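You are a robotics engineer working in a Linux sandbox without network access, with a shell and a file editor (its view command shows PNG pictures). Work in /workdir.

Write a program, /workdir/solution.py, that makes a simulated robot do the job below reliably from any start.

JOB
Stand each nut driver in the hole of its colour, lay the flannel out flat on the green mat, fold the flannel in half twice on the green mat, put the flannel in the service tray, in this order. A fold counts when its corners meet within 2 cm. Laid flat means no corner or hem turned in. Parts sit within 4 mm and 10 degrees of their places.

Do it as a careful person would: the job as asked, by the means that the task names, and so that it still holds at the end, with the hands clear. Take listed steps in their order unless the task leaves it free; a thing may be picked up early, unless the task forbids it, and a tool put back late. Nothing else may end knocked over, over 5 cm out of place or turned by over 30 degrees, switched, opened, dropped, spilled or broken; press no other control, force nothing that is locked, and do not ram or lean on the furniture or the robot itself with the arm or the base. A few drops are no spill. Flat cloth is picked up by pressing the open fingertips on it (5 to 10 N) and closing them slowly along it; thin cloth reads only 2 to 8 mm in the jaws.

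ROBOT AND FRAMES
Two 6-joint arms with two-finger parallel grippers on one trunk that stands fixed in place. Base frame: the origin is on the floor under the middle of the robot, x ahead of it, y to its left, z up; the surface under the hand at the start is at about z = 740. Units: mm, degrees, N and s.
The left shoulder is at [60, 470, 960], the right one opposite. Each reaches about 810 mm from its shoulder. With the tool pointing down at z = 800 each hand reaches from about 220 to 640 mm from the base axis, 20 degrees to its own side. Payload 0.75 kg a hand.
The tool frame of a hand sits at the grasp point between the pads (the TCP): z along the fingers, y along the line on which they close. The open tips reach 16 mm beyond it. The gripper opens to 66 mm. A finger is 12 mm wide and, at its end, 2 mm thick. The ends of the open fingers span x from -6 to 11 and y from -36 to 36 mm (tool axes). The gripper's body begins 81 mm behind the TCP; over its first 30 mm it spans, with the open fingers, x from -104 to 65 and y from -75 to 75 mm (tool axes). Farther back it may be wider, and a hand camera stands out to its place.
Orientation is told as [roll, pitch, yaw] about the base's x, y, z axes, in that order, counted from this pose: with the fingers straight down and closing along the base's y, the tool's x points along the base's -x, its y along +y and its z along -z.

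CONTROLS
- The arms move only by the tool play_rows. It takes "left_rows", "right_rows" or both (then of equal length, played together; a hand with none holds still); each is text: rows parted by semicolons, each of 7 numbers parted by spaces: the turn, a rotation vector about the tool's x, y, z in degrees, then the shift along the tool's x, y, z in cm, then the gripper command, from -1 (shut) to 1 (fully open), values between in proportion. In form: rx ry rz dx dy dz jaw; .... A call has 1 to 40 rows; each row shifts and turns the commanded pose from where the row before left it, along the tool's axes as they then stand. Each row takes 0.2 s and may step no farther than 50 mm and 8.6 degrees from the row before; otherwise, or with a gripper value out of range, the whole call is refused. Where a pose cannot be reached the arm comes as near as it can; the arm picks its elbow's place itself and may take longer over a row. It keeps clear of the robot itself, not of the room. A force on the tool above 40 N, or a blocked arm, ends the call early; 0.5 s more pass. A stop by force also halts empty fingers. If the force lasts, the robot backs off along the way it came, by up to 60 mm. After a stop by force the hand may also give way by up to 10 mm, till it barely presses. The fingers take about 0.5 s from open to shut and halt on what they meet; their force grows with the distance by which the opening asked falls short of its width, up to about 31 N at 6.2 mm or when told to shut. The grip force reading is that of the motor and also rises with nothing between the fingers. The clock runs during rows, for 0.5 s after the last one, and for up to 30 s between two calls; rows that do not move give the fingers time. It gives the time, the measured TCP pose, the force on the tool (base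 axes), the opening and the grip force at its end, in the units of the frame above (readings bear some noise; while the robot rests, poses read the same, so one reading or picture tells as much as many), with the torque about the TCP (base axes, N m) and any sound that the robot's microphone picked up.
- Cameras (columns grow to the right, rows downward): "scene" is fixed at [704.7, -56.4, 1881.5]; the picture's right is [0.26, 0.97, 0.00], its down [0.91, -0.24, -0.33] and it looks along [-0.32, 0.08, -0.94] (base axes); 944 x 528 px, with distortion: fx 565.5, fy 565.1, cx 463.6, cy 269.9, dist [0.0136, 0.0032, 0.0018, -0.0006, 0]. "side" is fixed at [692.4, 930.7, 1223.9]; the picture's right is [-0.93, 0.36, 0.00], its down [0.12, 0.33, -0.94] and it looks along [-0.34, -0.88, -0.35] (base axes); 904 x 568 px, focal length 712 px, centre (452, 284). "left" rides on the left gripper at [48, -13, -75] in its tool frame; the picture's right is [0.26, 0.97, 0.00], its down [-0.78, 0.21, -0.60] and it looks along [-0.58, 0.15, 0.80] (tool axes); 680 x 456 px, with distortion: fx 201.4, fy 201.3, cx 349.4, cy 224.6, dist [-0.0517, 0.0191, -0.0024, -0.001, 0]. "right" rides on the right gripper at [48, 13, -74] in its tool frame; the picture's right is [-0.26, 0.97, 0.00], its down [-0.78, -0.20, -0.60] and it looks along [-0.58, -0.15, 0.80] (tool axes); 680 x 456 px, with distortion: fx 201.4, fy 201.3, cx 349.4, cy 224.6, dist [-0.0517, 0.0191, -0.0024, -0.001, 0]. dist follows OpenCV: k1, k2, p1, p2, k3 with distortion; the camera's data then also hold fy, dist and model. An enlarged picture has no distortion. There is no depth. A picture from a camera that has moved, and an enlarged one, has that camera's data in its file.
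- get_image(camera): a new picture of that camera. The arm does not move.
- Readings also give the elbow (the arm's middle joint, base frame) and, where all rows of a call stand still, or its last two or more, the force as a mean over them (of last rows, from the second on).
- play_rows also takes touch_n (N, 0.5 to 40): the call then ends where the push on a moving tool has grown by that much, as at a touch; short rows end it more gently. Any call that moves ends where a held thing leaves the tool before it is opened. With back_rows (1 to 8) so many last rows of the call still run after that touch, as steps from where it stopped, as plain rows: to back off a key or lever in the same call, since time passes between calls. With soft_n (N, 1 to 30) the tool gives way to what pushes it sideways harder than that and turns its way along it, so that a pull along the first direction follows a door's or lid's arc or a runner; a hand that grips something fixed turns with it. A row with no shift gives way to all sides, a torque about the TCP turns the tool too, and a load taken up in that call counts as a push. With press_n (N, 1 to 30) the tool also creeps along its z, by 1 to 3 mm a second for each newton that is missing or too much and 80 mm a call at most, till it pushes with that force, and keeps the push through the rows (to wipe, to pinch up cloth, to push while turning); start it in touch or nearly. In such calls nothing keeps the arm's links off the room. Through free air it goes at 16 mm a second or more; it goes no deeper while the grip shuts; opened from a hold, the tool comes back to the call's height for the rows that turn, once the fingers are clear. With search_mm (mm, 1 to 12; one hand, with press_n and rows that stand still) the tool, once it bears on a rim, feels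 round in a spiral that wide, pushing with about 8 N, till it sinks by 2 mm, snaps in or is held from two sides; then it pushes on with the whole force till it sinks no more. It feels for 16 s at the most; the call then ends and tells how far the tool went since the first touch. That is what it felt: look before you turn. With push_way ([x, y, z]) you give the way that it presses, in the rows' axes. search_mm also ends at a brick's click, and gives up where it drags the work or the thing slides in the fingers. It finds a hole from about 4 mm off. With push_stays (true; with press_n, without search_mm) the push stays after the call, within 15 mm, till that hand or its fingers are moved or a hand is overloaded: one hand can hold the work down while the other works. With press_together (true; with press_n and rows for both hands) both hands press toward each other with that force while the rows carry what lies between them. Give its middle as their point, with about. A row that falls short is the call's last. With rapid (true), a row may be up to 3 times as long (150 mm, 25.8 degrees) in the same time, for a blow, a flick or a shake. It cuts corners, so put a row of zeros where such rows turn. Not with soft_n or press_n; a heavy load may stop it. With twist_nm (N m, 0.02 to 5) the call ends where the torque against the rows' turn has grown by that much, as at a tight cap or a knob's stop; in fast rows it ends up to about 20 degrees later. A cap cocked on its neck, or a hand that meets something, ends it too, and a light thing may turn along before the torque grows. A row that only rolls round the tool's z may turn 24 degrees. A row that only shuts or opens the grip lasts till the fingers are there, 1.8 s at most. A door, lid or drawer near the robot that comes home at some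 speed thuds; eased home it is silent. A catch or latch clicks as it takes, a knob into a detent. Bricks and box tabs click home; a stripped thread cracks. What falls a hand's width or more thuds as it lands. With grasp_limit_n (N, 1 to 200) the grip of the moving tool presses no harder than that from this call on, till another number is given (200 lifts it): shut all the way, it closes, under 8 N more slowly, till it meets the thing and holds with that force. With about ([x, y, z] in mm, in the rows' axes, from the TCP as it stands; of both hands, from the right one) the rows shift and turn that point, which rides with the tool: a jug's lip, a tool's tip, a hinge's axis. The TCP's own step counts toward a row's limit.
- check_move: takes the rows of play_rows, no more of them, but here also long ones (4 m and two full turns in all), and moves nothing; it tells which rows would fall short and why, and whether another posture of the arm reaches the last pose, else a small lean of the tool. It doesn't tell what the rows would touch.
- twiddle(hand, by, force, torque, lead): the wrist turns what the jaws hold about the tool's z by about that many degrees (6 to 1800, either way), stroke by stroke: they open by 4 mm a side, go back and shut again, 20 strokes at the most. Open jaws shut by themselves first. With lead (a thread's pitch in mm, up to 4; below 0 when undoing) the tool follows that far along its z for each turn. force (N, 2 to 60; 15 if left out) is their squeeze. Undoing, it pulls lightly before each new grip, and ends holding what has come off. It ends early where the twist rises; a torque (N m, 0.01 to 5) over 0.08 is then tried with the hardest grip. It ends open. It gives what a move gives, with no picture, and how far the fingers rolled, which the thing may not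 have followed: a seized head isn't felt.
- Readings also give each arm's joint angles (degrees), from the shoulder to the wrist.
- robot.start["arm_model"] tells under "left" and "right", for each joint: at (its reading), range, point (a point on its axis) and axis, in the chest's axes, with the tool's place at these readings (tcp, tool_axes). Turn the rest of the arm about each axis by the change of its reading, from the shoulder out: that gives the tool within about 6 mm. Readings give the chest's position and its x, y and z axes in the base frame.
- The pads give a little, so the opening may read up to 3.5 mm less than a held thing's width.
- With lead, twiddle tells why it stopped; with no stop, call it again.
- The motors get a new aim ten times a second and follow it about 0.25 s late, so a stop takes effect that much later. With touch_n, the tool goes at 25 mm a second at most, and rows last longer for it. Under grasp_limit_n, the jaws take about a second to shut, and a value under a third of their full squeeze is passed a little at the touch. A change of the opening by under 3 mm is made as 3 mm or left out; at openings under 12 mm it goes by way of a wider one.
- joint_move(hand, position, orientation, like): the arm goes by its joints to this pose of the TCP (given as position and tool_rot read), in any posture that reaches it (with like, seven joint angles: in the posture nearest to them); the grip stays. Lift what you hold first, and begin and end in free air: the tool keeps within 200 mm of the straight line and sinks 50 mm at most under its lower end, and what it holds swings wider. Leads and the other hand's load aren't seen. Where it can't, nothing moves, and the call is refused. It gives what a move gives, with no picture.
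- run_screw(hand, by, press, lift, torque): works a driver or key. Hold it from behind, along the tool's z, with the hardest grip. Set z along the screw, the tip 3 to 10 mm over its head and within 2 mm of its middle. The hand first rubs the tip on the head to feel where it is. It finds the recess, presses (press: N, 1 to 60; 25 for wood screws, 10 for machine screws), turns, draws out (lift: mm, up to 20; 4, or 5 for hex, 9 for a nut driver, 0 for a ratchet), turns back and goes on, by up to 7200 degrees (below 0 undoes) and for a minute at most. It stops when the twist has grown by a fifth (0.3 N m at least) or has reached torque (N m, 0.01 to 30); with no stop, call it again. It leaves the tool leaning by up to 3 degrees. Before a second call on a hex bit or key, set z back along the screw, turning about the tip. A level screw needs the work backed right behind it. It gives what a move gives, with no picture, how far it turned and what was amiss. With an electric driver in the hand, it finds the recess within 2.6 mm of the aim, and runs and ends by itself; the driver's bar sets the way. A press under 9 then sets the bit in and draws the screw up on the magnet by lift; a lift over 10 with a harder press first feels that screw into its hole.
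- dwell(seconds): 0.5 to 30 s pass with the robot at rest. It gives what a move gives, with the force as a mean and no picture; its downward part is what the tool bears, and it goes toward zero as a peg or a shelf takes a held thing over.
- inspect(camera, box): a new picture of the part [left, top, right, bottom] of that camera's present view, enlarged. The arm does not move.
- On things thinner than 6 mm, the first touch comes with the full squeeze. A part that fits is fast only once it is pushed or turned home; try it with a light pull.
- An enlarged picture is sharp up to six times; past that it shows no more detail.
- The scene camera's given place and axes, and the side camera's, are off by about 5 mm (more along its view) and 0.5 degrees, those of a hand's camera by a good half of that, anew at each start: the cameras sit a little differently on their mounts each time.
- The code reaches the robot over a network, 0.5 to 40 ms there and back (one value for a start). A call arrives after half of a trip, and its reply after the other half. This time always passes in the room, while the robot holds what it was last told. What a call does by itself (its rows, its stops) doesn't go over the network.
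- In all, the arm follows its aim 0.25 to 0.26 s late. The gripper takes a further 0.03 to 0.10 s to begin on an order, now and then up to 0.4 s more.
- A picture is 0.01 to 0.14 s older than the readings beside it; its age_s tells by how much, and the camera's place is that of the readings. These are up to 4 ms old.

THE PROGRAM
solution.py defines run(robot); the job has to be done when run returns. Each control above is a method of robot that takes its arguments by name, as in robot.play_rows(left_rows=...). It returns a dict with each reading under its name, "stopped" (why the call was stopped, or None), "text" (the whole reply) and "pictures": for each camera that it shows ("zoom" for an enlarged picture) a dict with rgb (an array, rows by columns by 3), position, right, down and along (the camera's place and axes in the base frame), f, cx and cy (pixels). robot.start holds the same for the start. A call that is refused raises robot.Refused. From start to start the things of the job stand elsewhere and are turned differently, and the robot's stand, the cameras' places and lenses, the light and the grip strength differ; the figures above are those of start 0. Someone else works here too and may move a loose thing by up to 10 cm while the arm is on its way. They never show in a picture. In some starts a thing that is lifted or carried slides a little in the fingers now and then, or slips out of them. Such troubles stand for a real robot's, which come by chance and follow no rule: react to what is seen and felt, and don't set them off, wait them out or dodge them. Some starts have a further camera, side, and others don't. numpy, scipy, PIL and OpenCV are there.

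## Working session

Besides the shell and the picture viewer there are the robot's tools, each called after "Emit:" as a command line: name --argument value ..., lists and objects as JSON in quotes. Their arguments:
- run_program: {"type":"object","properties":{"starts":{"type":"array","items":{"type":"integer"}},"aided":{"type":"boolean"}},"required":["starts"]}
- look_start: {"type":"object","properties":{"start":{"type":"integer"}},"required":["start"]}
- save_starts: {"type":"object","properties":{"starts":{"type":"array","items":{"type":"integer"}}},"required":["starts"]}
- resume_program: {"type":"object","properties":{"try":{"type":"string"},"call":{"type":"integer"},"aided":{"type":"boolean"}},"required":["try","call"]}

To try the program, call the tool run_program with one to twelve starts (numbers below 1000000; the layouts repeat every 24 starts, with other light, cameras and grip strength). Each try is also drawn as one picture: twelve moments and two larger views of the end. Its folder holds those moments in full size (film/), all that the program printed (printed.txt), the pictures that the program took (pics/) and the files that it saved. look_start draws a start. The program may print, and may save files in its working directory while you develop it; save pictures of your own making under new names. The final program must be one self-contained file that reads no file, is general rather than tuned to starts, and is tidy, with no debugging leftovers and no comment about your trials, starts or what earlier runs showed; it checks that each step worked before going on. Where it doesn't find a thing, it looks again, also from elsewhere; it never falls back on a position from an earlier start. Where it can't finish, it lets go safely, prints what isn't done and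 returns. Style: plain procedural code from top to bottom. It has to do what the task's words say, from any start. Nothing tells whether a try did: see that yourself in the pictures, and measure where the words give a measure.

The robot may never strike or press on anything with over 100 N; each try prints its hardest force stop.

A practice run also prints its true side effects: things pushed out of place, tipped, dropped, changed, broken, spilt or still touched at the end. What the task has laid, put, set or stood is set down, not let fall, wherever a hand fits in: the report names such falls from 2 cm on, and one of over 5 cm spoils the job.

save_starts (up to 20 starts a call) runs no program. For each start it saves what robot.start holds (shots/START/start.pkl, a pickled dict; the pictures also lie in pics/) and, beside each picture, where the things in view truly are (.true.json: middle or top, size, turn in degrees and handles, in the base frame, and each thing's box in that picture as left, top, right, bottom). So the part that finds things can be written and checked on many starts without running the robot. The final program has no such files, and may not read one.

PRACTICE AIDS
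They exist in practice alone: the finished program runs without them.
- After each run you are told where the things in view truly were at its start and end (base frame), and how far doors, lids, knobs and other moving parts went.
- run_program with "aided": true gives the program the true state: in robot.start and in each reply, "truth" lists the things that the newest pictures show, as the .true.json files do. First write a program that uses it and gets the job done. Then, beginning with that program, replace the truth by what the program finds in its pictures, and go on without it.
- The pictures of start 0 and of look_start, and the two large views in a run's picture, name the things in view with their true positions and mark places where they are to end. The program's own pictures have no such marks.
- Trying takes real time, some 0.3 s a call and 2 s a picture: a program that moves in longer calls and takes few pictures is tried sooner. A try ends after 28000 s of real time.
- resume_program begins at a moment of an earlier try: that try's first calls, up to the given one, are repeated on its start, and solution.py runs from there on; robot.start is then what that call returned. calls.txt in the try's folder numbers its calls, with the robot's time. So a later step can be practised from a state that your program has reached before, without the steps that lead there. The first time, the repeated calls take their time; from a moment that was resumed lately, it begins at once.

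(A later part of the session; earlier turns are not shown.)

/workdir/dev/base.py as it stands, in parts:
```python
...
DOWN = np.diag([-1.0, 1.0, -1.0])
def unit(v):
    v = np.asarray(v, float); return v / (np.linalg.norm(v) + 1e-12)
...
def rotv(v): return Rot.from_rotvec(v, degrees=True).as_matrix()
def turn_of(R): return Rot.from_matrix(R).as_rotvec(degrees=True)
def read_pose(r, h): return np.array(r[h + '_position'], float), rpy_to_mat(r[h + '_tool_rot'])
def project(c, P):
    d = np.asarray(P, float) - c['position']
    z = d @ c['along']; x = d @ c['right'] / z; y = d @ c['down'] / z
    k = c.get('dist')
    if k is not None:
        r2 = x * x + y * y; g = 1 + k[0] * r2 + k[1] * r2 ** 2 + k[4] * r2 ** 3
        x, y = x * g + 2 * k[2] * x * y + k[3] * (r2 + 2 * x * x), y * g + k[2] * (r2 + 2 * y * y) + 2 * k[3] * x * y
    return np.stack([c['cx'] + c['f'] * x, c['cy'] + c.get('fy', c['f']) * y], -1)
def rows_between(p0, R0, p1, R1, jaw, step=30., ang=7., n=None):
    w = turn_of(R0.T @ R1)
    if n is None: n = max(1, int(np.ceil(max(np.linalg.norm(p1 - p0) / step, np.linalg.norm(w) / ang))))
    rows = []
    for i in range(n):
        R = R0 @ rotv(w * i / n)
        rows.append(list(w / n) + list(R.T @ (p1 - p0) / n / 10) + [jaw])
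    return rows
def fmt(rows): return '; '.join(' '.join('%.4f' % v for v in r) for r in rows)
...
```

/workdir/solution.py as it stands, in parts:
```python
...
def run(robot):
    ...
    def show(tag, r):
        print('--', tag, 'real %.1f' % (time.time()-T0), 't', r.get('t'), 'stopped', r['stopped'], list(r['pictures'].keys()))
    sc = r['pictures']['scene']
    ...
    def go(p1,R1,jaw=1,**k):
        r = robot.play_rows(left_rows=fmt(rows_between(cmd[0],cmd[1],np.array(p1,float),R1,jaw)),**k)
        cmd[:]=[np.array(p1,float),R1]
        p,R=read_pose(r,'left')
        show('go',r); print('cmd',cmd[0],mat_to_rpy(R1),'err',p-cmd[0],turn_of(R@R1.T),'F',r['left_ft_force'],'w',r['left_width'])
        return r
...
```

```bash
cd /workdir; cat > dev/mont.py <<'E'
import sys,cv2,numpy as np
# usage: mont.py out cols width files...
out=sys.argv[1];cols=int(sys.argv[2]);w=int(sys.argv[3]);fs=sys.argv[4:]
ims=[]
for f in fs:
    im=cv2.imread(f); im=cv2.resize(im,(w,int(im.shape[0]*w/im.shape[1])),interpolation=cv2.INTER_AREA)
    cv2.putText(im,'/'.join(f.split('/')[-3:]).replace('/pics','')[-38:],(4,14),0,.45,(255,255,255),1); ims.append(im)
h=max(i.shape[0] for i in ims)
ims=[np.vstack([i,np.zeros((h-i.shape[0],w,3),np.uint8)]) for i in ims]
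while len(ims)%cols: ims.append(np.zeros((h,w,3),np.uint8))
cv2.imwrite(out,np.vstack([np.hstack(ims[i:i+cols]) for i in range(0,len(ims),cols)]),[cv2.IMWRITE_JPEG_QUALITY,90])
E
P=runs/003_start0/pics; python3 dev/mont.py dev/v.jpg 2 900 $P/001_zoom.png $P/002_zoom.png $P/003_zoom.png $P/029_zoom.png;  python3 dev/mont.py dev/v2.jpg 3 640 $P/007_left.png $P/011_left.png $P/027_left.png $P/028_zoom.png $P/012_side.png
```

```text
(no output)
```

View /workdir/dev/v.jpg

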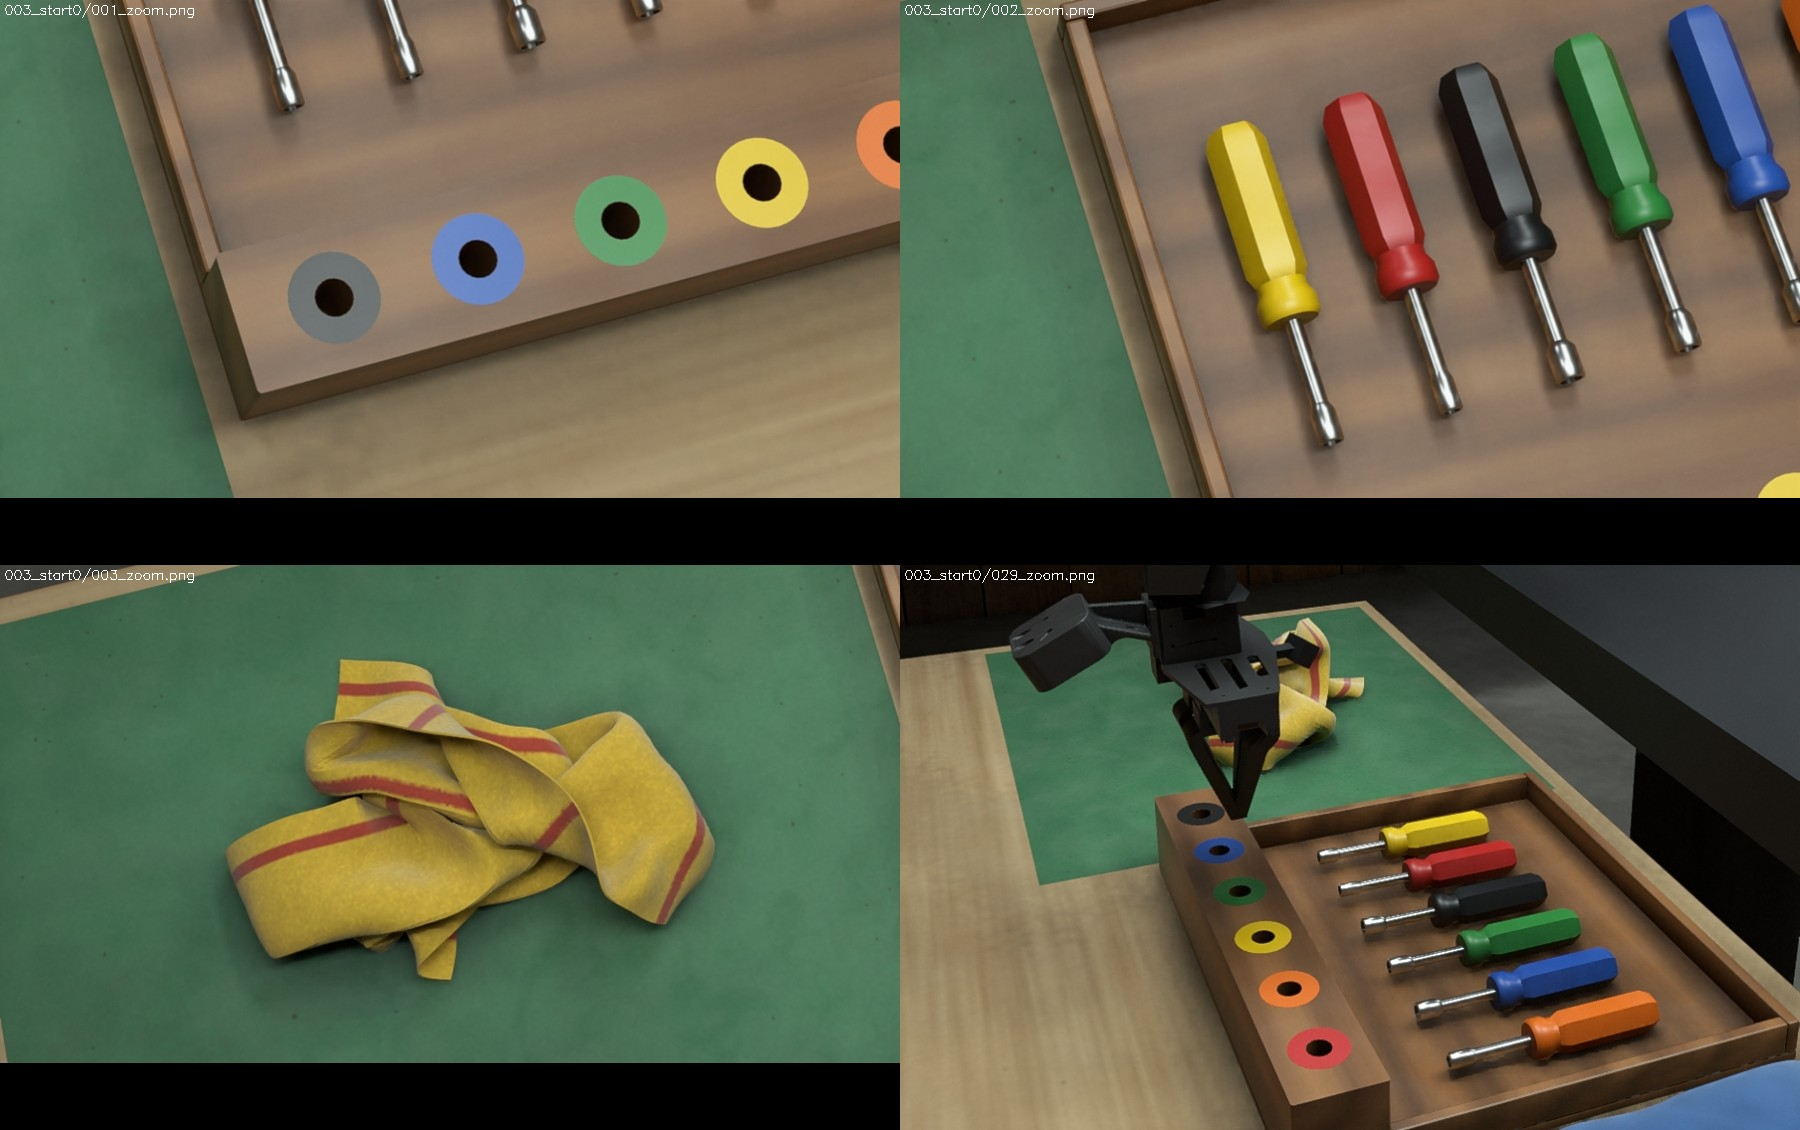

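View /workdir/dev/v2.jpg

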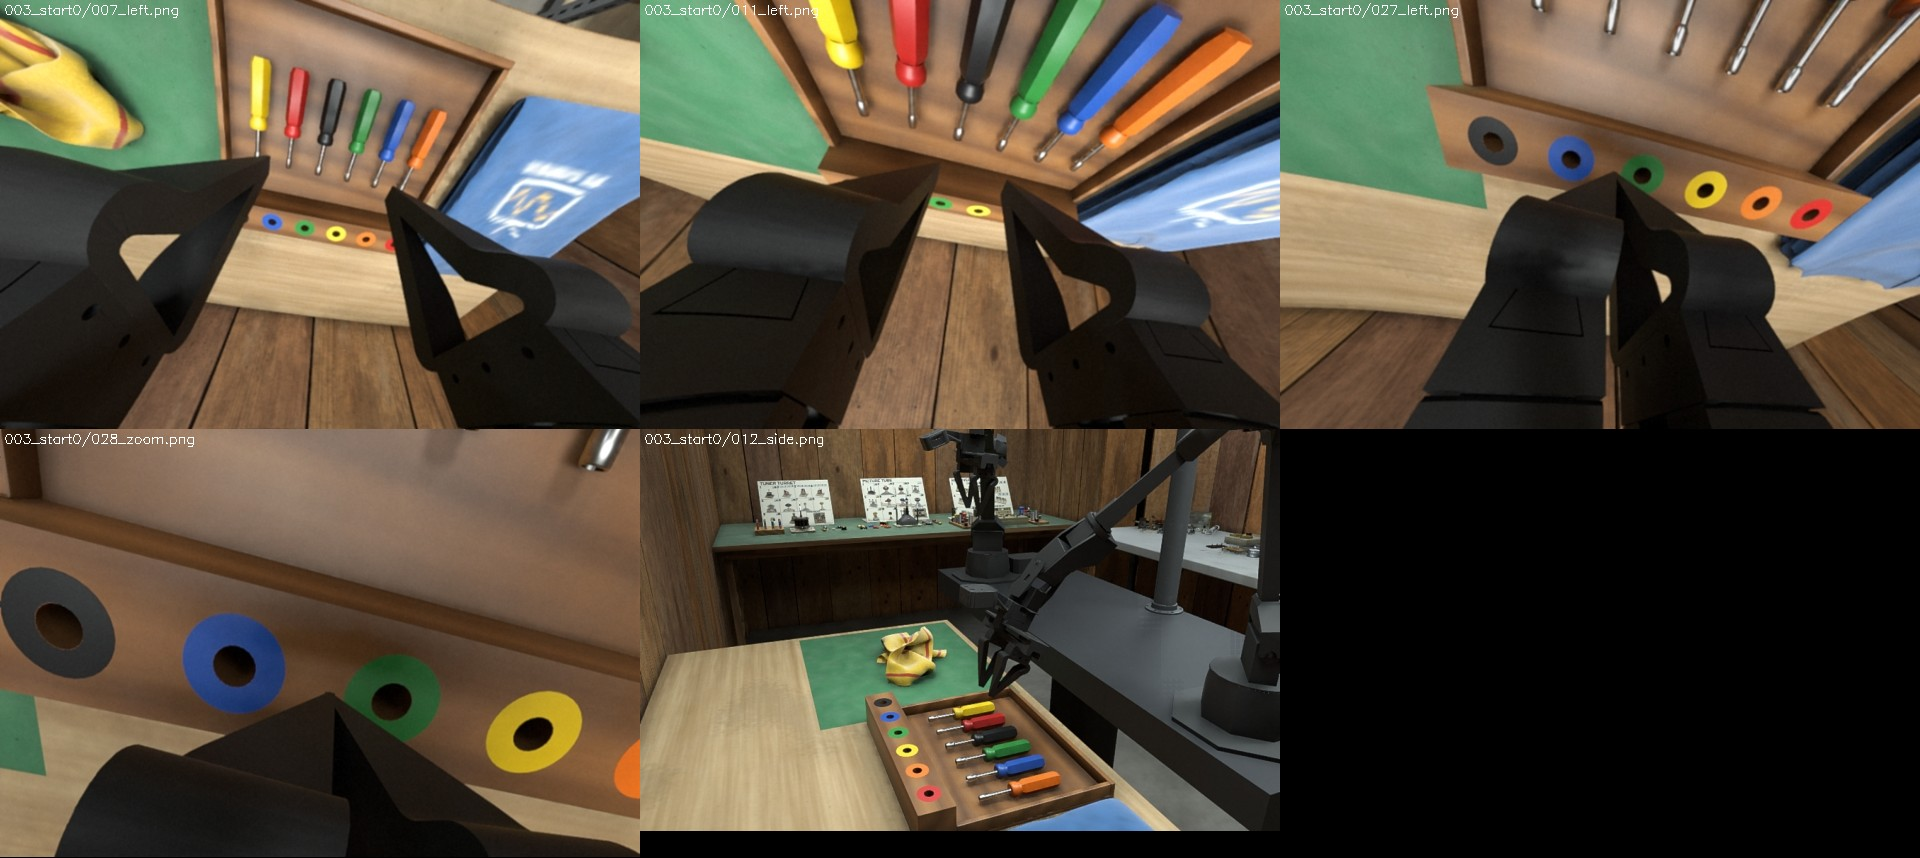

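```bash
cd /workdir; cat > dev/arm.py <<'E'
from types import SimpleNamespace
S = SimpleNamespace(robot=None, last=None, cmd={}, jaw={}, T0=0)
HANDS=('left','right')
SHOULDER = {'left': np.array([60., 470., 960.]), 'right': np.array([60., -470., 960.])}
def Rz(a): return rotv([0,0,a])
def Ry(a): return rotv([0,a,0])
def ik(h, p, R):
    W = np.asarray(p,float) - 199.75*R[:,2] - SHOULDER[h]
    q1 = np.degrees(np.arctan2(W[1], W[0])); r = np.hypot(W[0], W[1])
    L1, L2, dl = 305.84, 300., 11.22
    c = (r*r + W[2]**2 - L1*L1 - L2*L2)/(2*L1*L2)
    if abs(c) > 1: return None
    g = np.arccos(c)
    q2 = np.degrees(np.arctan2(r, W[2]) - np.arctan2(L2*np.sin(g), L1+L2*np.cos(g))) - dl
    q3 = np.degrees(g) + dl
    M = (Rz(q1) @ Ry(q2+q3)).T @ R
    q5 = np.degrees(np.arccos(np.clip(M[2,2],-1,1)))
    q4 = np.degrees(np.arctan2(M[1,2], M[0,2])); q6 = np.degrees(np.arctan2(M[2,1], -M[2,0]))
    return np.array([q1,q2,q3,q4,q5,q6])
def tool(yaw, lean=0, toward=0):
    """fingers down, turned by yaw, then leaning so that the tips point toward that azimuth"""
    a=np.radians(toward)
    return rotv(lean*np.array([np.sin(a),-np.cos(a),0])) @ Rz(yaw) @ DOWN
def jaw_for(w): return w/33.-1
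def begin(robot):
    S.robot=robot; S.last=robot.start; S.T0=time.time()
    for h in HANDS:
        S.cmd[h]=read_pose(S.last,h); S.jaw[h]=1.0 if S.last[h+'_width']>20 else -1.
def pose(h): return read_pose(S.last,h)
def force(h): return np.array(S.last[h+'_ft_force'])
def report(tag,hs):
    r=S.last
    print('%-8s real %.0f t %.1f'%(tag,time.time()-S.T0,r['t']), *['| %s p %s e %s F %s w %.1f g %.1f'%(h[0],pose(h)[0],pose(h)[0]-S.cmd[h][0],force(h),r[h+'_width'],r[h+'_grasp_force']) for h in hs], r['stopped'] or '')
def play(rows, tag='', **k):
    n=max(len(v) for v in rows.values())
    for h in rows: rows[h]=rows[h]+[[0]*6+[rows[h][-1][6]]]*(n-len(rows[h]))
    for i in range(0,n,40):
        r=S.robot.play_rows(**{h+'_rows':fmt(v[i:i+40]) for h,v in rows.items()},**k)
        S.last=r
        for h,v in rows.items():
            p,R=S.cmd[h]
            for row in v[i:i+40]:
                p=p+R@np.array(row[3:6])*10; R=R@rotv(row[:3])
            S.cmd[h]=(p,R); S.jaw[h]=v[i:i+40][-1][6]
        report(tag,rows)
        if r['stopped'] or 'press_n' in k:
            for h in rows: S.cmd[h]=pose(h)
        if r['stopped']: break
    return r
def path_rows(h, pts, step=30., jaw=None):
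    p,R=S.cmd[h]; rows=[]
    for q in pts:
        q,Q = q if isinstance(q,tuple) else (q,R)
        q=np.array(q,float)
        rows+=rows_between(p,R,q,Q,S.jaw[h] if jaw is None else jaw,step); p,R=q,Q
    return rows
def go(h,*pts,step=30.,jaw=None,tag='go',**k): return play({h:path_rows(h,pts,step,jaw)},tag,**k)
def grip(h,jaw,n=1,**k):
    return play({h:[[0]*6+[j] for j in np.linspace(S.jaw[h],jaw,n+1)[1:]]},'grip',**k)
def zoom(cam,P,half):
    c=S.robot.start['pictures'][cam] if cam in S.robot.start['pictures'] else S.robot.get_image(camera=cam)['pictures'][cam]
    u,v=project(c,P); hh,ww=c['rgb'].shape[:2]
    b=half*c['f']/((np.array(P)-c['position'])@c['along']); a=b*ww/hh
    r=S.robot.inspect(camera=cam,box=[int(max(0,u-a)),int(max(0,v-b)),int(min(ww,u+a)),int(min(hh,v+b))])
    S.truth=r.get('truth')
    return r['pictures']['zoom']
def flannel():
    f=[o for o in S.truth if o['name']=='flannel']
    if f: print('   flannel',f[0]['own_corners'],'open',f[0]['lies_open'],'top',f[0]['top_z'], {k:v for k,v in f[0].items() if k not in ('own_corners','lies_open','top_z','name','corners','centre')})
    return f[0] if f else None
def pinch(h,xy,R,w=40,press=7,n=8):
    p=np.array([xy[0],xy[1],740.])-R[:,2]*16
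    go(h,(p+[0,0,60],R),jaw=jaw_for(w))
    go(h,p+[0,0,18])
    go(h,p+[0,0,-15],step=5,touch_n=4,tag='touch')
    grip(h,S.jaw[h],3,press_n=press,push_way=list(R.T@[0,0,-1]))
    grip(h,-1,n,press_n=press,push_way=list(R.T@[0,0,-1]))
    grip(h,-1,2)
E
cat dev/base.py dev/arm.py > solution.py; cat >> solution.py <<'E'
def run(robot):
    begin(robot)
    go('left',[300,450,1100])
    C=[440,-128,740]
    pinch('right',[320,-146],tool(20),40)
    zoom('side',[320,-146,780],100); flannel()
    go('right',[330,-146,850])
    zoom('side',[400,-146,850],200); flannel()
    go('right',[420,-146,1000],[420,-146,1220])
    zoom('side',[420,-146,980],300); flannel()
    robot.dwell(seconds=2)
    zoom('side',[420,-146,980],300); flannel()
    robot.get_image(camera='right')
    go('right',[540,-20,1170],[480,-80,1000],[380,-180,830],[300,-280,775],step=20)
    zoom('side',[420,-146,800],200); flannel()
    grip('right',0.2,2)
    go('right',[300,-300,900],[250,-500,1000])
    zoom('scene',C,260); flannel()
    zoom('side',[420,-146,800],200); flannel()
E
```

```text
(no output)
```

Emit:
run_program --starts '[0]' --aided true

```text
start 0: the program ran to its end; ended at 26 s after 21 calls; force stops 0; side effects: none; picture: runs/004_start0/film.png
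truly, at the start (base frame, mm): service tray middle [413.0, 282.0, 769.0], turned -90.0 degrees; red nut driver middle [393.0, 213.0, 756.0], turned -90.0 degrees; orange nut driver middle [393.0, 397.0, 756.0], turned -90.0 degrees; yellow nut driver middle [393.0, 167.0, 756.0], turned -90.0 degrees; green nut driver middle [393.0, 305.0, 756.0], turned -90.0 degrees; blue nut driver middle [394.0, 351.0, 756.0], turned -90.0 degrees; black nut driver middle [393.0, 259.0, 756.0], turned -90.0 degrees; flannel middle [411.0, -124.0, 763.0], its own corners [[483.0, -144.0, 743.0], [396.0, -236.0, 744.0], [305.0, -163.0, 741.0], [476.0, -35.0, 741.0]], 19% lying open; green mat top [440.0, -128.0, 740.0], turned -90.0 degrees; service tray top [392.0, 282.0, 746.0], turned -90.0 degrees
truly, at the end (base frame, mm): service tray middle [413.0, 282.0, 769.0], turned -90.0 degrees; red nut driver middle [393.0, 213.0, 756.0], turned -90.0 degrees; orange nut driver middle [393.0, 397.0, 756.0], turned -90.0 degrees; yellow nut driver middle [393.0, 167.0, 756.0], turned -90.0 degrees; green nut driver middle [393.0, 305.0, 756.0], turned -90.0 degrees; blue nut driver middle [394.0, 351.0, 756.0], turned -90.0 degrees; black nut driver middle [393.0, 259.0, 756.0], turned -90.0 degrees; flannel middle [418.0, -127.0, 765.0], its own corners [[470.0, -149.0, 741.0], [478.0, -144.0, 775.0], [410.0, -30.0, 750.0], [365.0, -164.0, 744.0]], 17% lying open; green mat top [440.0, -128.0, 740.0], turned -90.0 degrees; service tray top [392.0, 282.0, 746.0], turned -90.0 degrees; folded blue work t-shirt middle [463.0, 621.0, 769.0], turned -89.0 degrees; folded blue work t-shirt middle [480.0, 626.0, 749.0], turned -91.0 degrees
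go       real 2 t 2.4 | l p [ 300.7  448.3 1098.2] e [ 0.7 -1.7 -1.8] F [ 5.9 -2.1  3.3] w 66.0 g 0.0 
go       real 3 t 5.1 | r p [ 319.8 -141.6  822.3] e [-0.2  4.4  6.3] F [0.6 2.3 2.7] w 39.9 g 0.0 
go       real 5 t 6.0 | r p [ 320.3 -141.3  780.3] e [0.3 4.7 6.3] F [-0.6  2.3  3.4] w 39.9 g 0.0 
touch    real 8 t 7.8 | r p [ 320.2 -141.8  758.1] e [ 0.2  4.2 17.1] F [ 0.8 -0.5  0.4] w 39.9 g 0.1 stopped in row 7 (right hand): the force on the tool changed by as much as was asked; the commanded pose now lies on the row's line, as far along as the tool got
grip     real 10 t 8.9 | r p [ 320.9 -141.2  758.1] e [0.7 0.6 0. ] F [-3.9 -5.6 15. ] w 39.9 g 0.1 
grip     real 25 t 16.1 | r p [ 324.3 -141.   758.8] e [3.4 0.2 0.7] F [-2.9 -4.8  8.3] w 2.3 g 9.6 
grip     real 27 t 17.0 | r p [ 324.3 -141.   758.8] e [0. 0. 0.] F [-2.1 -5.1  9.1] w 2.3 g 9.2 
   flannel [[483.0, -144.0, 743.0], [396.0, -236.0, 744.0], [302.0, -144.0, 740.0], [477.0, -34.0, 741.0]] open 0.18 top 822.0 {}
go       real 32 t 18.3 | r p [ 322.4 -149.4  833.5] e [ -7.6  -3.4 -16.5] F [-1.1 -1.2 -4.2] w 2.3 g 9.2 
   flannel [[482.0, -145.0, 742.0], [396.0, -236.0, 745.0], [302.0, -154.0, 815.0], [486.0, -25.0, 741.0]] open 0.18 top 830.0 {}
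go       real 43 t 21.2 | r p [ 415.1 -145.1 1129.9] e [ -4.9   0.9 -90.1] F [-4.2 -3.3 -2.4] w 2.3 g 9.1 
   flannel [[471.0, -150.0, 741.0], [493.0, -135.0, 856.0], [393.0, -146.0, 1111.0], [371.0, -136.0, 767.0]] open 0.09 top 1126.0 {}
   flannel [[471.0, -150.0, 741.0], [484.0, -138.0, 853.0], [393.0, -146.0, 1111.0], [370.0, -139.0, 767.0]] open 0.09 top 1126.0 {}
go       real 51 t 24.5 | r p [ 416.  -144.4 1128.4] e [116.  135.6 353.4] F [-2.6 -1.4 -0.9] w 2.3 g 8.7 
   flannel [[471.0, -150.0, 741.0], [484.0, -140.0, 852.0], [394.0, -146.0, 1110.0], [372.0, -138.0, 765.0]] open 0.1 top 1124.0 {}
grip     real 55 t 25.6 | r p [ 417.1 -143.7 1128.5] e [117.1 136.3 353.5] F [-2.  -0.2 -0.8] w 39.3 g 0.1 
go       real 56 t 26.3 | r p [ 417.1 -143.8 1128.5] e [167.1 356.2 128.5] F [ 0.3 -0.1  0. ] w 39.3 g 0.1 
   flannel [[470.0, -149.0, 741.0], [478.0, -144.0, 775.0], [410.0, -30.0, 750.0], [365.0, -164.0, 744.0]] open 0.17 top 819.0 {}
   flannel [[470.0, -149.0, 741.0], [478.0, -144.0, 775.0], [410.0, -30.0, 750.0], [365.0, -164.0, 744.0]] open 0.17 top 819.0 {}
```

```bash
cd /workdir; P=runs/004_start0/pics; ls $P/*.png; python3 dev/mont.py dev/v.jpg 3 640 $(ls $P/*.png | grep -v 000_)
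```

```text
runs/004_start0/pics/000_left.png
runs/004_start0/pics/000_right.png
runs/004_start0/pics/000_scene.png
runs/004_start0/pics/000_side.png
runs/004_start0/pics/010_zoom.png
runs/004_start0/pics/012_zoom.png
runs/004_start0/pics/015_zoom.png
runs/004_start0/pics/017_zoom.png
runs/004_start0/pics/018_right.png
runs/004_start0/pics/020_zoom.png
runs/004_start0/pics/024_zoom.png
runs/004_start0/pics/025_zoom.png
```

View /workdir/dev/v.jpg

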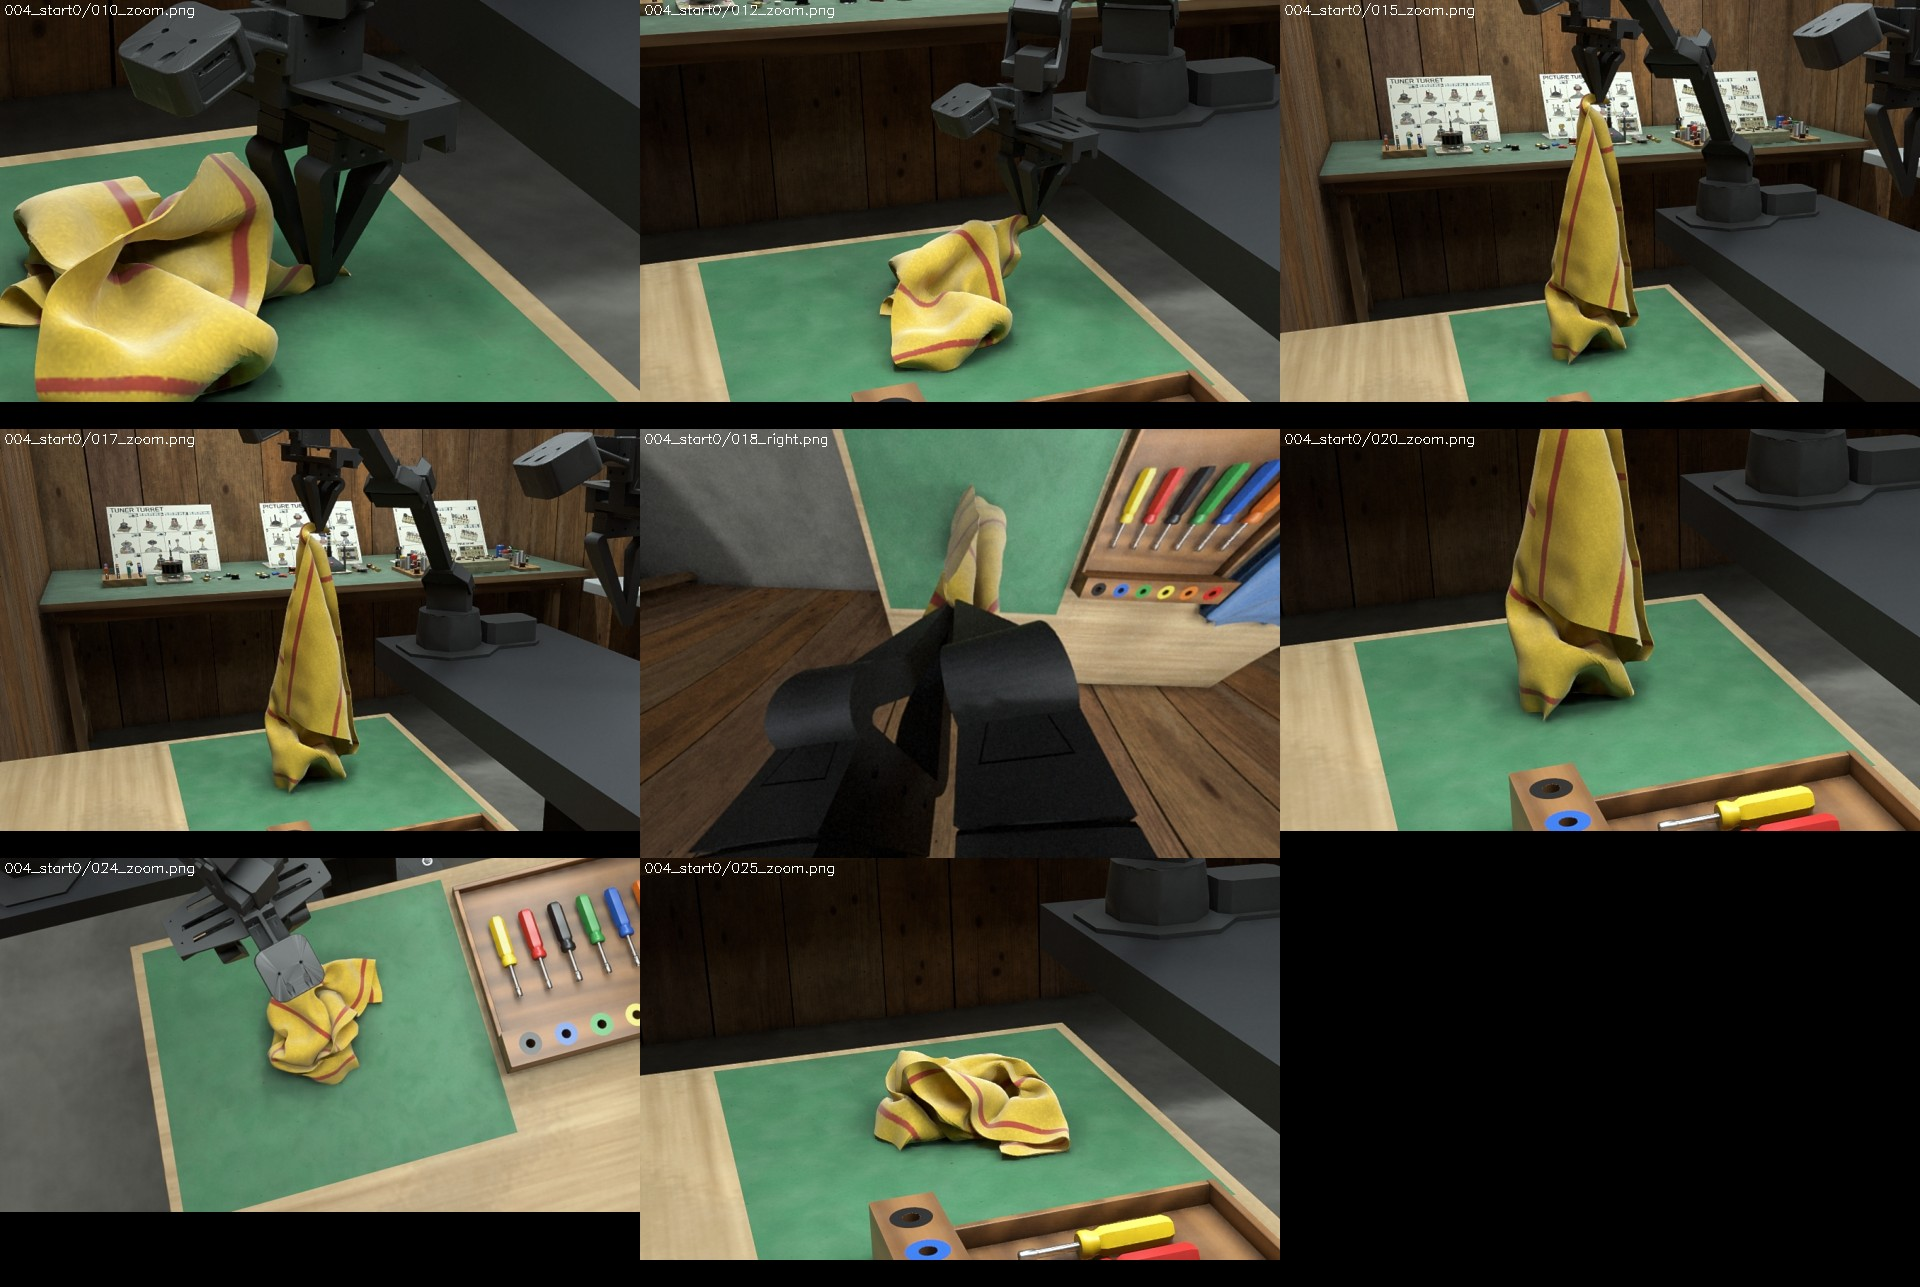

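```bash
cd /workdir
cat >> dev/arm.py <<'E'
TIP=16.
def ok(h,p,R,m=1.):
    q=ik(h,p,R)
    return q is not None and q[1]<70-2.5*m and q[2]>11.2+20*m and q[2]<170 and q[4]<120 and abs(q[3])<170 and abs(q[5])<170
def azim(h,p): return np.degrees(np.arctan2(p[1]-SHOULDER[h][1],p[0]-SHOULDER[h][0]))
def air_pose(h,tip,yaw,lean0=0):
    for lean in np.arange(lean0,100,1.):
        R=tool(yaw,lean,azim(h,tip))
        if ok(h,tip-TIP*R[:,2],R): return R
    return None
def wrap(a,m=180): return (a+m/2)%m-m/2
def pinch_pose(h,xy,closing=None,dev_cost=1.):
    tip=np.array([xy[0],xy[1],738.]); az=azim(h,tip); best=None
    for yaw in az+np.arange(-130,131,5.):
        dev=0 if closing is None else abs(wrap(yaw+90-closing))
        for lean in range(0,49,3):
            R=tool(yaw,lean,yaw)
            if ok(h,tip-TIP*R[:,2],R) and ok(h,tip+[0,0,70]-TIP*R[:,2],R):
                c=dev*dev_cost+lean*.7+abs(yaw-az)*.05
                if best is None or c<best[0]: best=(c,yaw,lean,R)
                break
    if best: print('   pinch pose',h,np.round(xy),'yaw %.0f lean %.0f'%best[1:3])
    return best and best[3]
def yaw_of(R):
    z=R[:,2]; ax=np.cross(z,[0,0,-1]); s=np.linalg.norm(ax)
    Q=R if s<1e-6 else rotv(ax/s*np.degrees(np.arctan2(s,-z[2])))@R
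    return np.degrees(np.arctan2(-Q[1,0],-Q[0,0]))
def tip_cmd(h): p,R=S.cmd[h]; return p+TIP*R[:,2]
def tip_now(h): p,R=pose(h); return p+TIP*R[:,2]
def fix(h,tip,R):
    """lean outward till reachable"""
    a=np.radians(azim(h,tip)); ax=np.array([np.sin(a),-np.cos(a),0])
    for l in np.arange(0,100,1.):
        Q=rotv(l*ax)@R
        if ok(h,tip-TIP*Q[:,2],Q,.7): return Q
    print('   UNREACHABLE',h,tip); return R
def lean_vec(R):
    z=R[:,2]; s=np.hypot(z[0],z[1])
    return np.zeros(2) if s<1e-6 else z[:2]/s*np.degrees(np.arctan2(s,-z[2]))
def carry(paths,step=25.,jaw=None,tag='carry',**k):
    """paths: hand -> list of tip or (tip,R); all of equal count"""
    hs=list(paths); cur={h:(tip_cmd(h),S.cmd[h][1]) for h in hs}; seq={h:[S.cmd[h]] for h in hs}
    for i in range(len(paths[hs[0]])):
        nxt={}
        for h in hs:
            q=paths[h][i]
            if isinstance(q,tuple): nxt[h]=(np.array(q[0],float),q[1])
            else: q=np.array(q,float); nxt[h]=(q,fix(h,q,tool(yaw_of(cur[h][1]))))
        dy={h:wrap(yaw_of(nxt[h][1])-azim(h,nxt[h][0]),360)+azim(h,nxt[h][0])-wrap(yaw_of(cur[h][1])-azim(h,cur[h][0]),360)-azim(h,cur[h][0]) for h in hs}
        n=max(int(np.ceil(max(np.linalg.norm(nxt[h][0]-cur[h][0])/step,np.hypot(dy[h],np.linalg.norm(lean_vec(nxt[h][1])-lean_vec(cur[h][1])))/7,1))) for h in hs)
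        for h in hs:
            (a,A),(b,B)=cur[h],nxt[h]
            for j in range(1,n+1):
                t=a+(b-a)*j/n; lv=lean_vec(A)+(lean_vec(B)-lean_vec(A))*j/n
                R=fix(h,t,tool(yaw_of(A)+dy[h]*j/n,np.linalg.norm(lv),np.degrees(np.arctan2(lv[1],lv[0]))))
                seq[h].append((t-TIP*R[:,2],R))
        cur=nxt
    rows={h:[] for h in hs}
    for j in range(1,len(seq[hs[0]])):
        n=max(len(rows_between(*seq[h][j-1],*seq[h][j],0,49,8.5)) for h in hs)
        for h in hs: rows[h]+=rows_between(*seq[h][j-1],*seq[h][j],S.jaw[h] if jaw is None else jaw,n=n)
    return play(rows,tag,**k)
def P3(xy,z): return np.array([xy[0],xy[1],z],float)
def pinch(h,xy,closing=None,w=36,press=6,n=4,over=110,dev_cost=1.):
    R=pinch_pose(h,xy,closing,dev_cost)
    t=tip_cmd(h)
    carry({h:[(P3(t,max(t[2],740+over)),S.cmd[h][1]),(P3(xy,740+over),R),(P3(xy,760),R)]},step=45,jaw=jaw_for(w))
    e=tip_now(h)-tip_cmd(h)
    go(h,S.cmd[h][0]-[e[0],e[1],35],step=5,touch_n=4,tag='touch')
    grip(h,S.jaw[h],2,press_n=press,push_way=list(R.T@[0,0,-1]))
    grip(h,-1,n,press_n=press,push_way=list(R.T@[0,0,-1]))
    S.cmd[h]=(S.cmd[h][0]-[0,0,8],S.cmd[h][1])
def release(hs,w=30,up=70):
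    play({h:[[0]*6+[jaw_for(w)]]*2 for h in hs},'open')
    carry({h:[(tip_cmd(h)+[0,0,up],S.cmd[h][1])] for h in hs})
PARK={'left':[250,430,1000],'right':[250,-520,1000]}
def park(hs=HANDS): carry({h:[P3(tip_cmd(h),max(900,tip_cmd(h)[2])),(PARK[h],tool(0))] for h in hs},step=45)
def look(C=(440,-128,740),side=True):
    if side and 'side' in S.robot.start['pictures']: zoom('side',np.array(C)+[0,0,30],170)
    zoom('scene',C,270); f=flannel()
    c=np.array(f['own_corners']); print('   sides',np.linalg.norm(c-np.roll(c,-1,0),axis=1),'diag',np.linalg.norm(c[:2]-c[2:],axis=1))
    return c
E
cat dev/base.py dev/arm.py > solution.py; cat >> solution.py <<'E'
def run(robot):
    begin(robot)
    park(['left'])
    pinch('right',[320,-146],110)
    carry({'right':[[340,-146,850],[500,-290,1200]]})
    zoom('side',[500,-290,980],300); flannel()
    carry({'right':[[530,-300,1170],[440,-190,930],[350,-70,790],[290,30,750]]})
    release(['right']); park(['right'])
    look()
E
```

```text
(no output)
```

Emit:
run_program --starts '[0]' --aided true

```text
start 0: the program ran to its end; ended at 31 s after 13 calls; force stops 0; side effects: none; picture: runs/005_start0/film.png
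truly, at the start (base frame, mm): service tray middle [413.0, 282.0, 769.0], turned -90.0 degrees; red nut driver middle [393.0, 213.0, 756.0], turned -90.0 degrees; orange nut driver middle [393.0, 397.0, 756.0], turned -90.0 degrees; yellow nut driver middle [393.0, 167.0, 756.0], turned -90.0 degrees; green nut driver middle [393.0, 305.0, 756.0], turned -90.0 degrees; blue nut driver middle [394.0, 351.0, 756.0], turned -90.0 degrees; black nut driver middle [393.0, 259.0, 756.0], turned -90.0 degrees; flannel middle [411.0, -124.0, 763.0], its own corners [[483.0, -144.0, 743.0], [396.0, -236.0, 744.0], [305.0, -163.0, 741.0], [476.0, -35.0, 741.0]], 19% lying open; green mat top [440.0, -128.0, 740.0], turned -90.0 degrees; service tray top [392.0, 282.0, 746.0], turned -90.0 degrees
truly, at the end (base frame, mm): service tray middle [413.0, 282.0, 769.0], turned -90.0 degrees; red nut driver middle [393.0, 213.0, 756.0], turned -90.0 degrees; orange nut driver middle [393.0, 397.0, 756.0], turned -90.0 degrees; yellow nut driver middle [393.0, 167.0, 756.0], turned -90.0 degrees; green nut driver middle [393.0, 305.0, 756.0], turned -90.0 degrees; blue nut driver middle [394.0, 351.0, 756.0], turned -90.0 degrees; black nut driver middle [393.0, 259.0, 756.0], turned -90.0 degrees; flannel middle [442.0, -141.0, 750.0], its own corners [[503.0, -307.0, 741.0], [455.0, -195.0, 763.0], [264.0, 23.0, 741.0], [518.0, -253.0, 741.0]], 31% lying open; green mat top [440.0, -128.0, 740.0], turned -90.0 degrees; service tray top [392.0, 282.0, 746.0], turned -90.0 degrees; folded blue work t-shirt middle [463.0, 621.0, 769.0], turned -89.0 degrees; folded blue work t-shirt middle [480.0, 626.0, 749.0], turned -91.0 degrees
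carry    real 1 t 2.2 | l p [ 250.   428.2 1014.9] e [ 0.  -1.8 -1.1] F [ 4.9 -3.4  2.2] w 66.0 g 0.0 
   pinch pose right [ 320 -146] yaw 21 lean 0
carry    real 2 t 4.9 | r p [ 320.2 -141.3  783.4] e [0.2 4.7 7.4] F [1.  2.3 2.4] w 36.0 g 0.0 
touch    real 5 t 7.0 | r p [ 321.4 -143.3  758.6] e [ 1.7  7.6 17.6] F [0.1 0.4 0.1] w 36.0 g 0.1 stopped in row 8 (right hand): the force on the tool changed by as much as was asked; the commanded pose now lies on the row's line, as far along as the tool got
grip     real 7 t 7.9 | r p [ 322.4 -142.5  758.4] e [ 1.   0.8 -0.2] F [-2.3 -4.2  7.5] w 36.0 g 0.6 
grip     real 19 t 14.2 | r p [ 324.7 -143.   758.9] e [ 2.3 -0.5  0.5] F [-1.9 -3.9  8.6] w 2.0 g 20.4 
carry    real 34 t 19.1 | r p [ 494.8 -290.4 1215.4] e [-0.4  1.6  0.3] F [-6.7 -1.5 -5.9] w 2.0 g 20.6 
   flannel [[473.0, -268.0, 741.0], [515.0, -306.0, 928.0], [478.0, -293.0, 1192.0], [560.0, -301.0, 839.0]] open 0.09 top 1207.0 {}
carry    real 50 t 25.2 | r p [287.4  25.2 765.4] e [-2.6 -4.8 -0.6] F [ -5.2 -11.8   2. ] w 2.0 g 20.6 
open     real 53 t 26.3 | r p [287.9  25.6 765.3] e [-2.1 -4.4 -0.7] F [ -4.6 -10.3   2. ] w 30.0 g 0.0 
carry    real 54 t 27.4 | r p [286.6  23.1 820.1] e [ -3.4  -6.9 -15.9] F [-0.1 -1.  -4.3] w 30.0 g 0.0 
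carry    real 56 t 30.9 | r p [ 245.7 -517.5 1013.2] e [-4.3  2.5 -2.8] F [-2.5  0.6 -4.6] w 30.0 g 0.0 
   flannel [[503.0, -307.0, 741.0], [455.0, -195.0, 763.0], [264.0, 23.0, 741.0], [518.0, -253.0, 741.0]] open 0.31 top 775.0 {}
   sides [123.8 290.7 375.1  56. ] diag [407.5  88.4]
```

```bash
cd /workdir; P=runs/005_start0/pics; python3 dev/mont.py dev/v.jpg 2 800 $(ls $P/*.png | grep -v 000_)
```

```text
(no output)
```

View /workdir/dev/v.jpg

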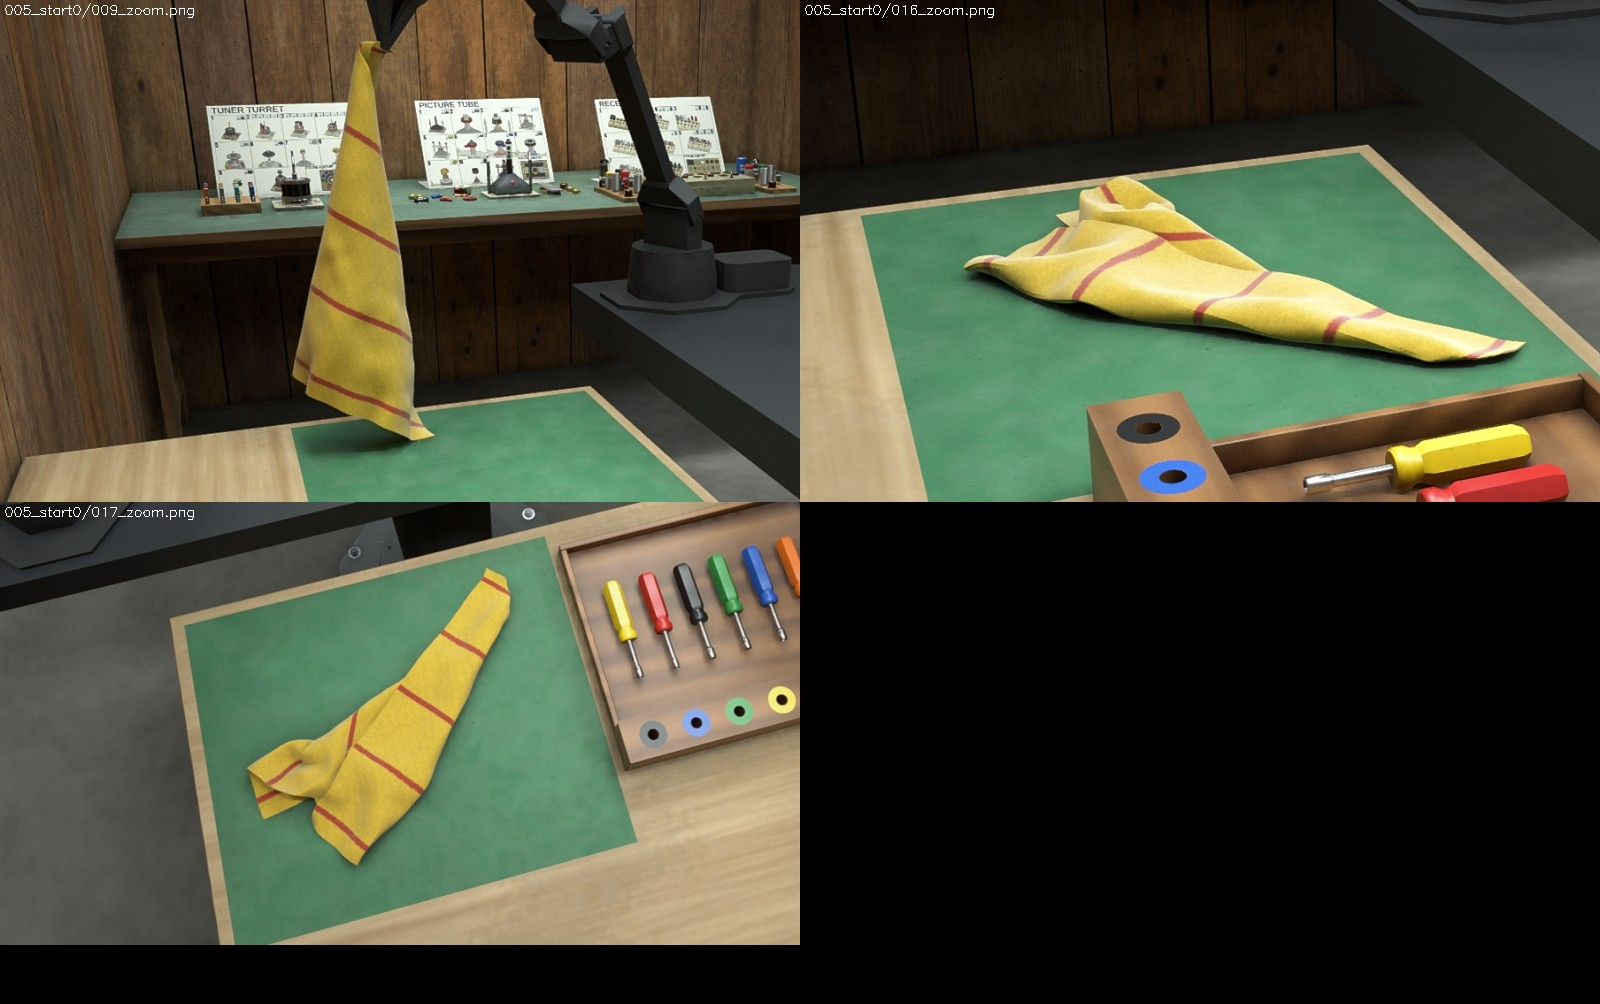

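```bash
cd /workdir; cat runs/005_start0/calls.txt | tail -3; cat >> dev/arm.py <<'E'
def inset(c,toward,d=22): c=np.array(c[:2]); return c+d*unit(np.array(toward[:2])-c)
def ang(v): return np.degrees(np.arctan2(v[1],v[0]))
SC=None
def zoom(cam,P,half):
    if not hasattr(S,'cams'): S.cams={}
    if cam not in S.cams: S.cams[cam]=S.robot.start['pictures'][cam] if cam in S.robot.start['pictures'] else S.robot.get_image(camera=cam)['pictures'][cam]
    c=S.cams[cam]
    u,v=project(c,P); hh,ww=c['rgb'].shape[:2]
    b=half*c['f']/((np.array(P)-c['position'])@c['along']); a=b*ww/hh
    r=S.robot.inspect(camera=cam,box=[int(max(0,u-a)),int(max(0,v-b)),int(min(ww,u+a)),int(min(hh,v+b))])
    S.truth=r.get('truth')
    return r['pictures']['zoom']
def look(C=(440,-128,740),side=True):
    if side: zoom('side',np.array(C)+[0,0,30],170)
    zoom('scene',C,270); f=flannel()
    c=np.array(f['own_corners']); print('   sides',np.linalg.norm(c-np.roll(c,-1,0),axis=1),'diag',np.linalg.norm(c[:2]-c[2:],axis=1))
    return c
def resume(robot):
    S.robot=robot; S.T0=time.time(); S.last=robot.dwell(seconds=.5)
    for h in HANDS:
        S.cmd[h]=read_pose(S.last,h); S.jaw[h]=jaw_for(S.last[h+'_width']) if S.last[h+'_width']>12 else -1.
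E
cat dev/base.py dev/arm.py > solution.py; cat >> solution.py <<'E'
def run(robot):
    resume(robot)
    c=look(side=False)
    pinch('left',inset(c[2],c[0],25),ang(c[0]-c[2])+90,dev_cost=.3)
    pinch('right',inset(c[0],[470,-320],22),90)
    carry({'left':[(tip_cmd('left')+[0,0,80],S.cmd['left'][1]),([520,10,1060],tool(-45,30,-45))],'right':[(tip_cmd('right')+[0,0,80],S.cmd['right'][1]),([520,-280,1060],tool(30,10,30))]})
    zoom('side',[500,-130,920],250); flannel()
    for i in range(8):
        r=carry({'left':[(tip_cmd('left')+[0,12,0],S.cmd['left'][1])],'right':[(tip_cmd('right')+[0,-12,0],S.cmd['right'][1])]},step=5,touch_n=5)
        print('dist',np.linalg.norm(tip_now('left')-tip_now('right')))
        if r['stopped']: break
    zoom('side',[500,-130,920],250); flannel()
    zoom('scene',[500,-130,920],300)
    robot.get_image(camera='left');robot.get_image(camera='right')
    yl,yr=tip_now('left')[1]-5,tip_now('right')[1]+5
    path=[(580,1020),(480,900),(380,810),(270,752)]
    carry({'left':[[x,yl,z] for x,z in path],'right':[[x,yr,z] for x,z in path]})
    release(HANDS); park()
    look()
E
```

```text
11 30.9 s play_rows
12 30.9 s inspect
13 30.9 s inspect
```

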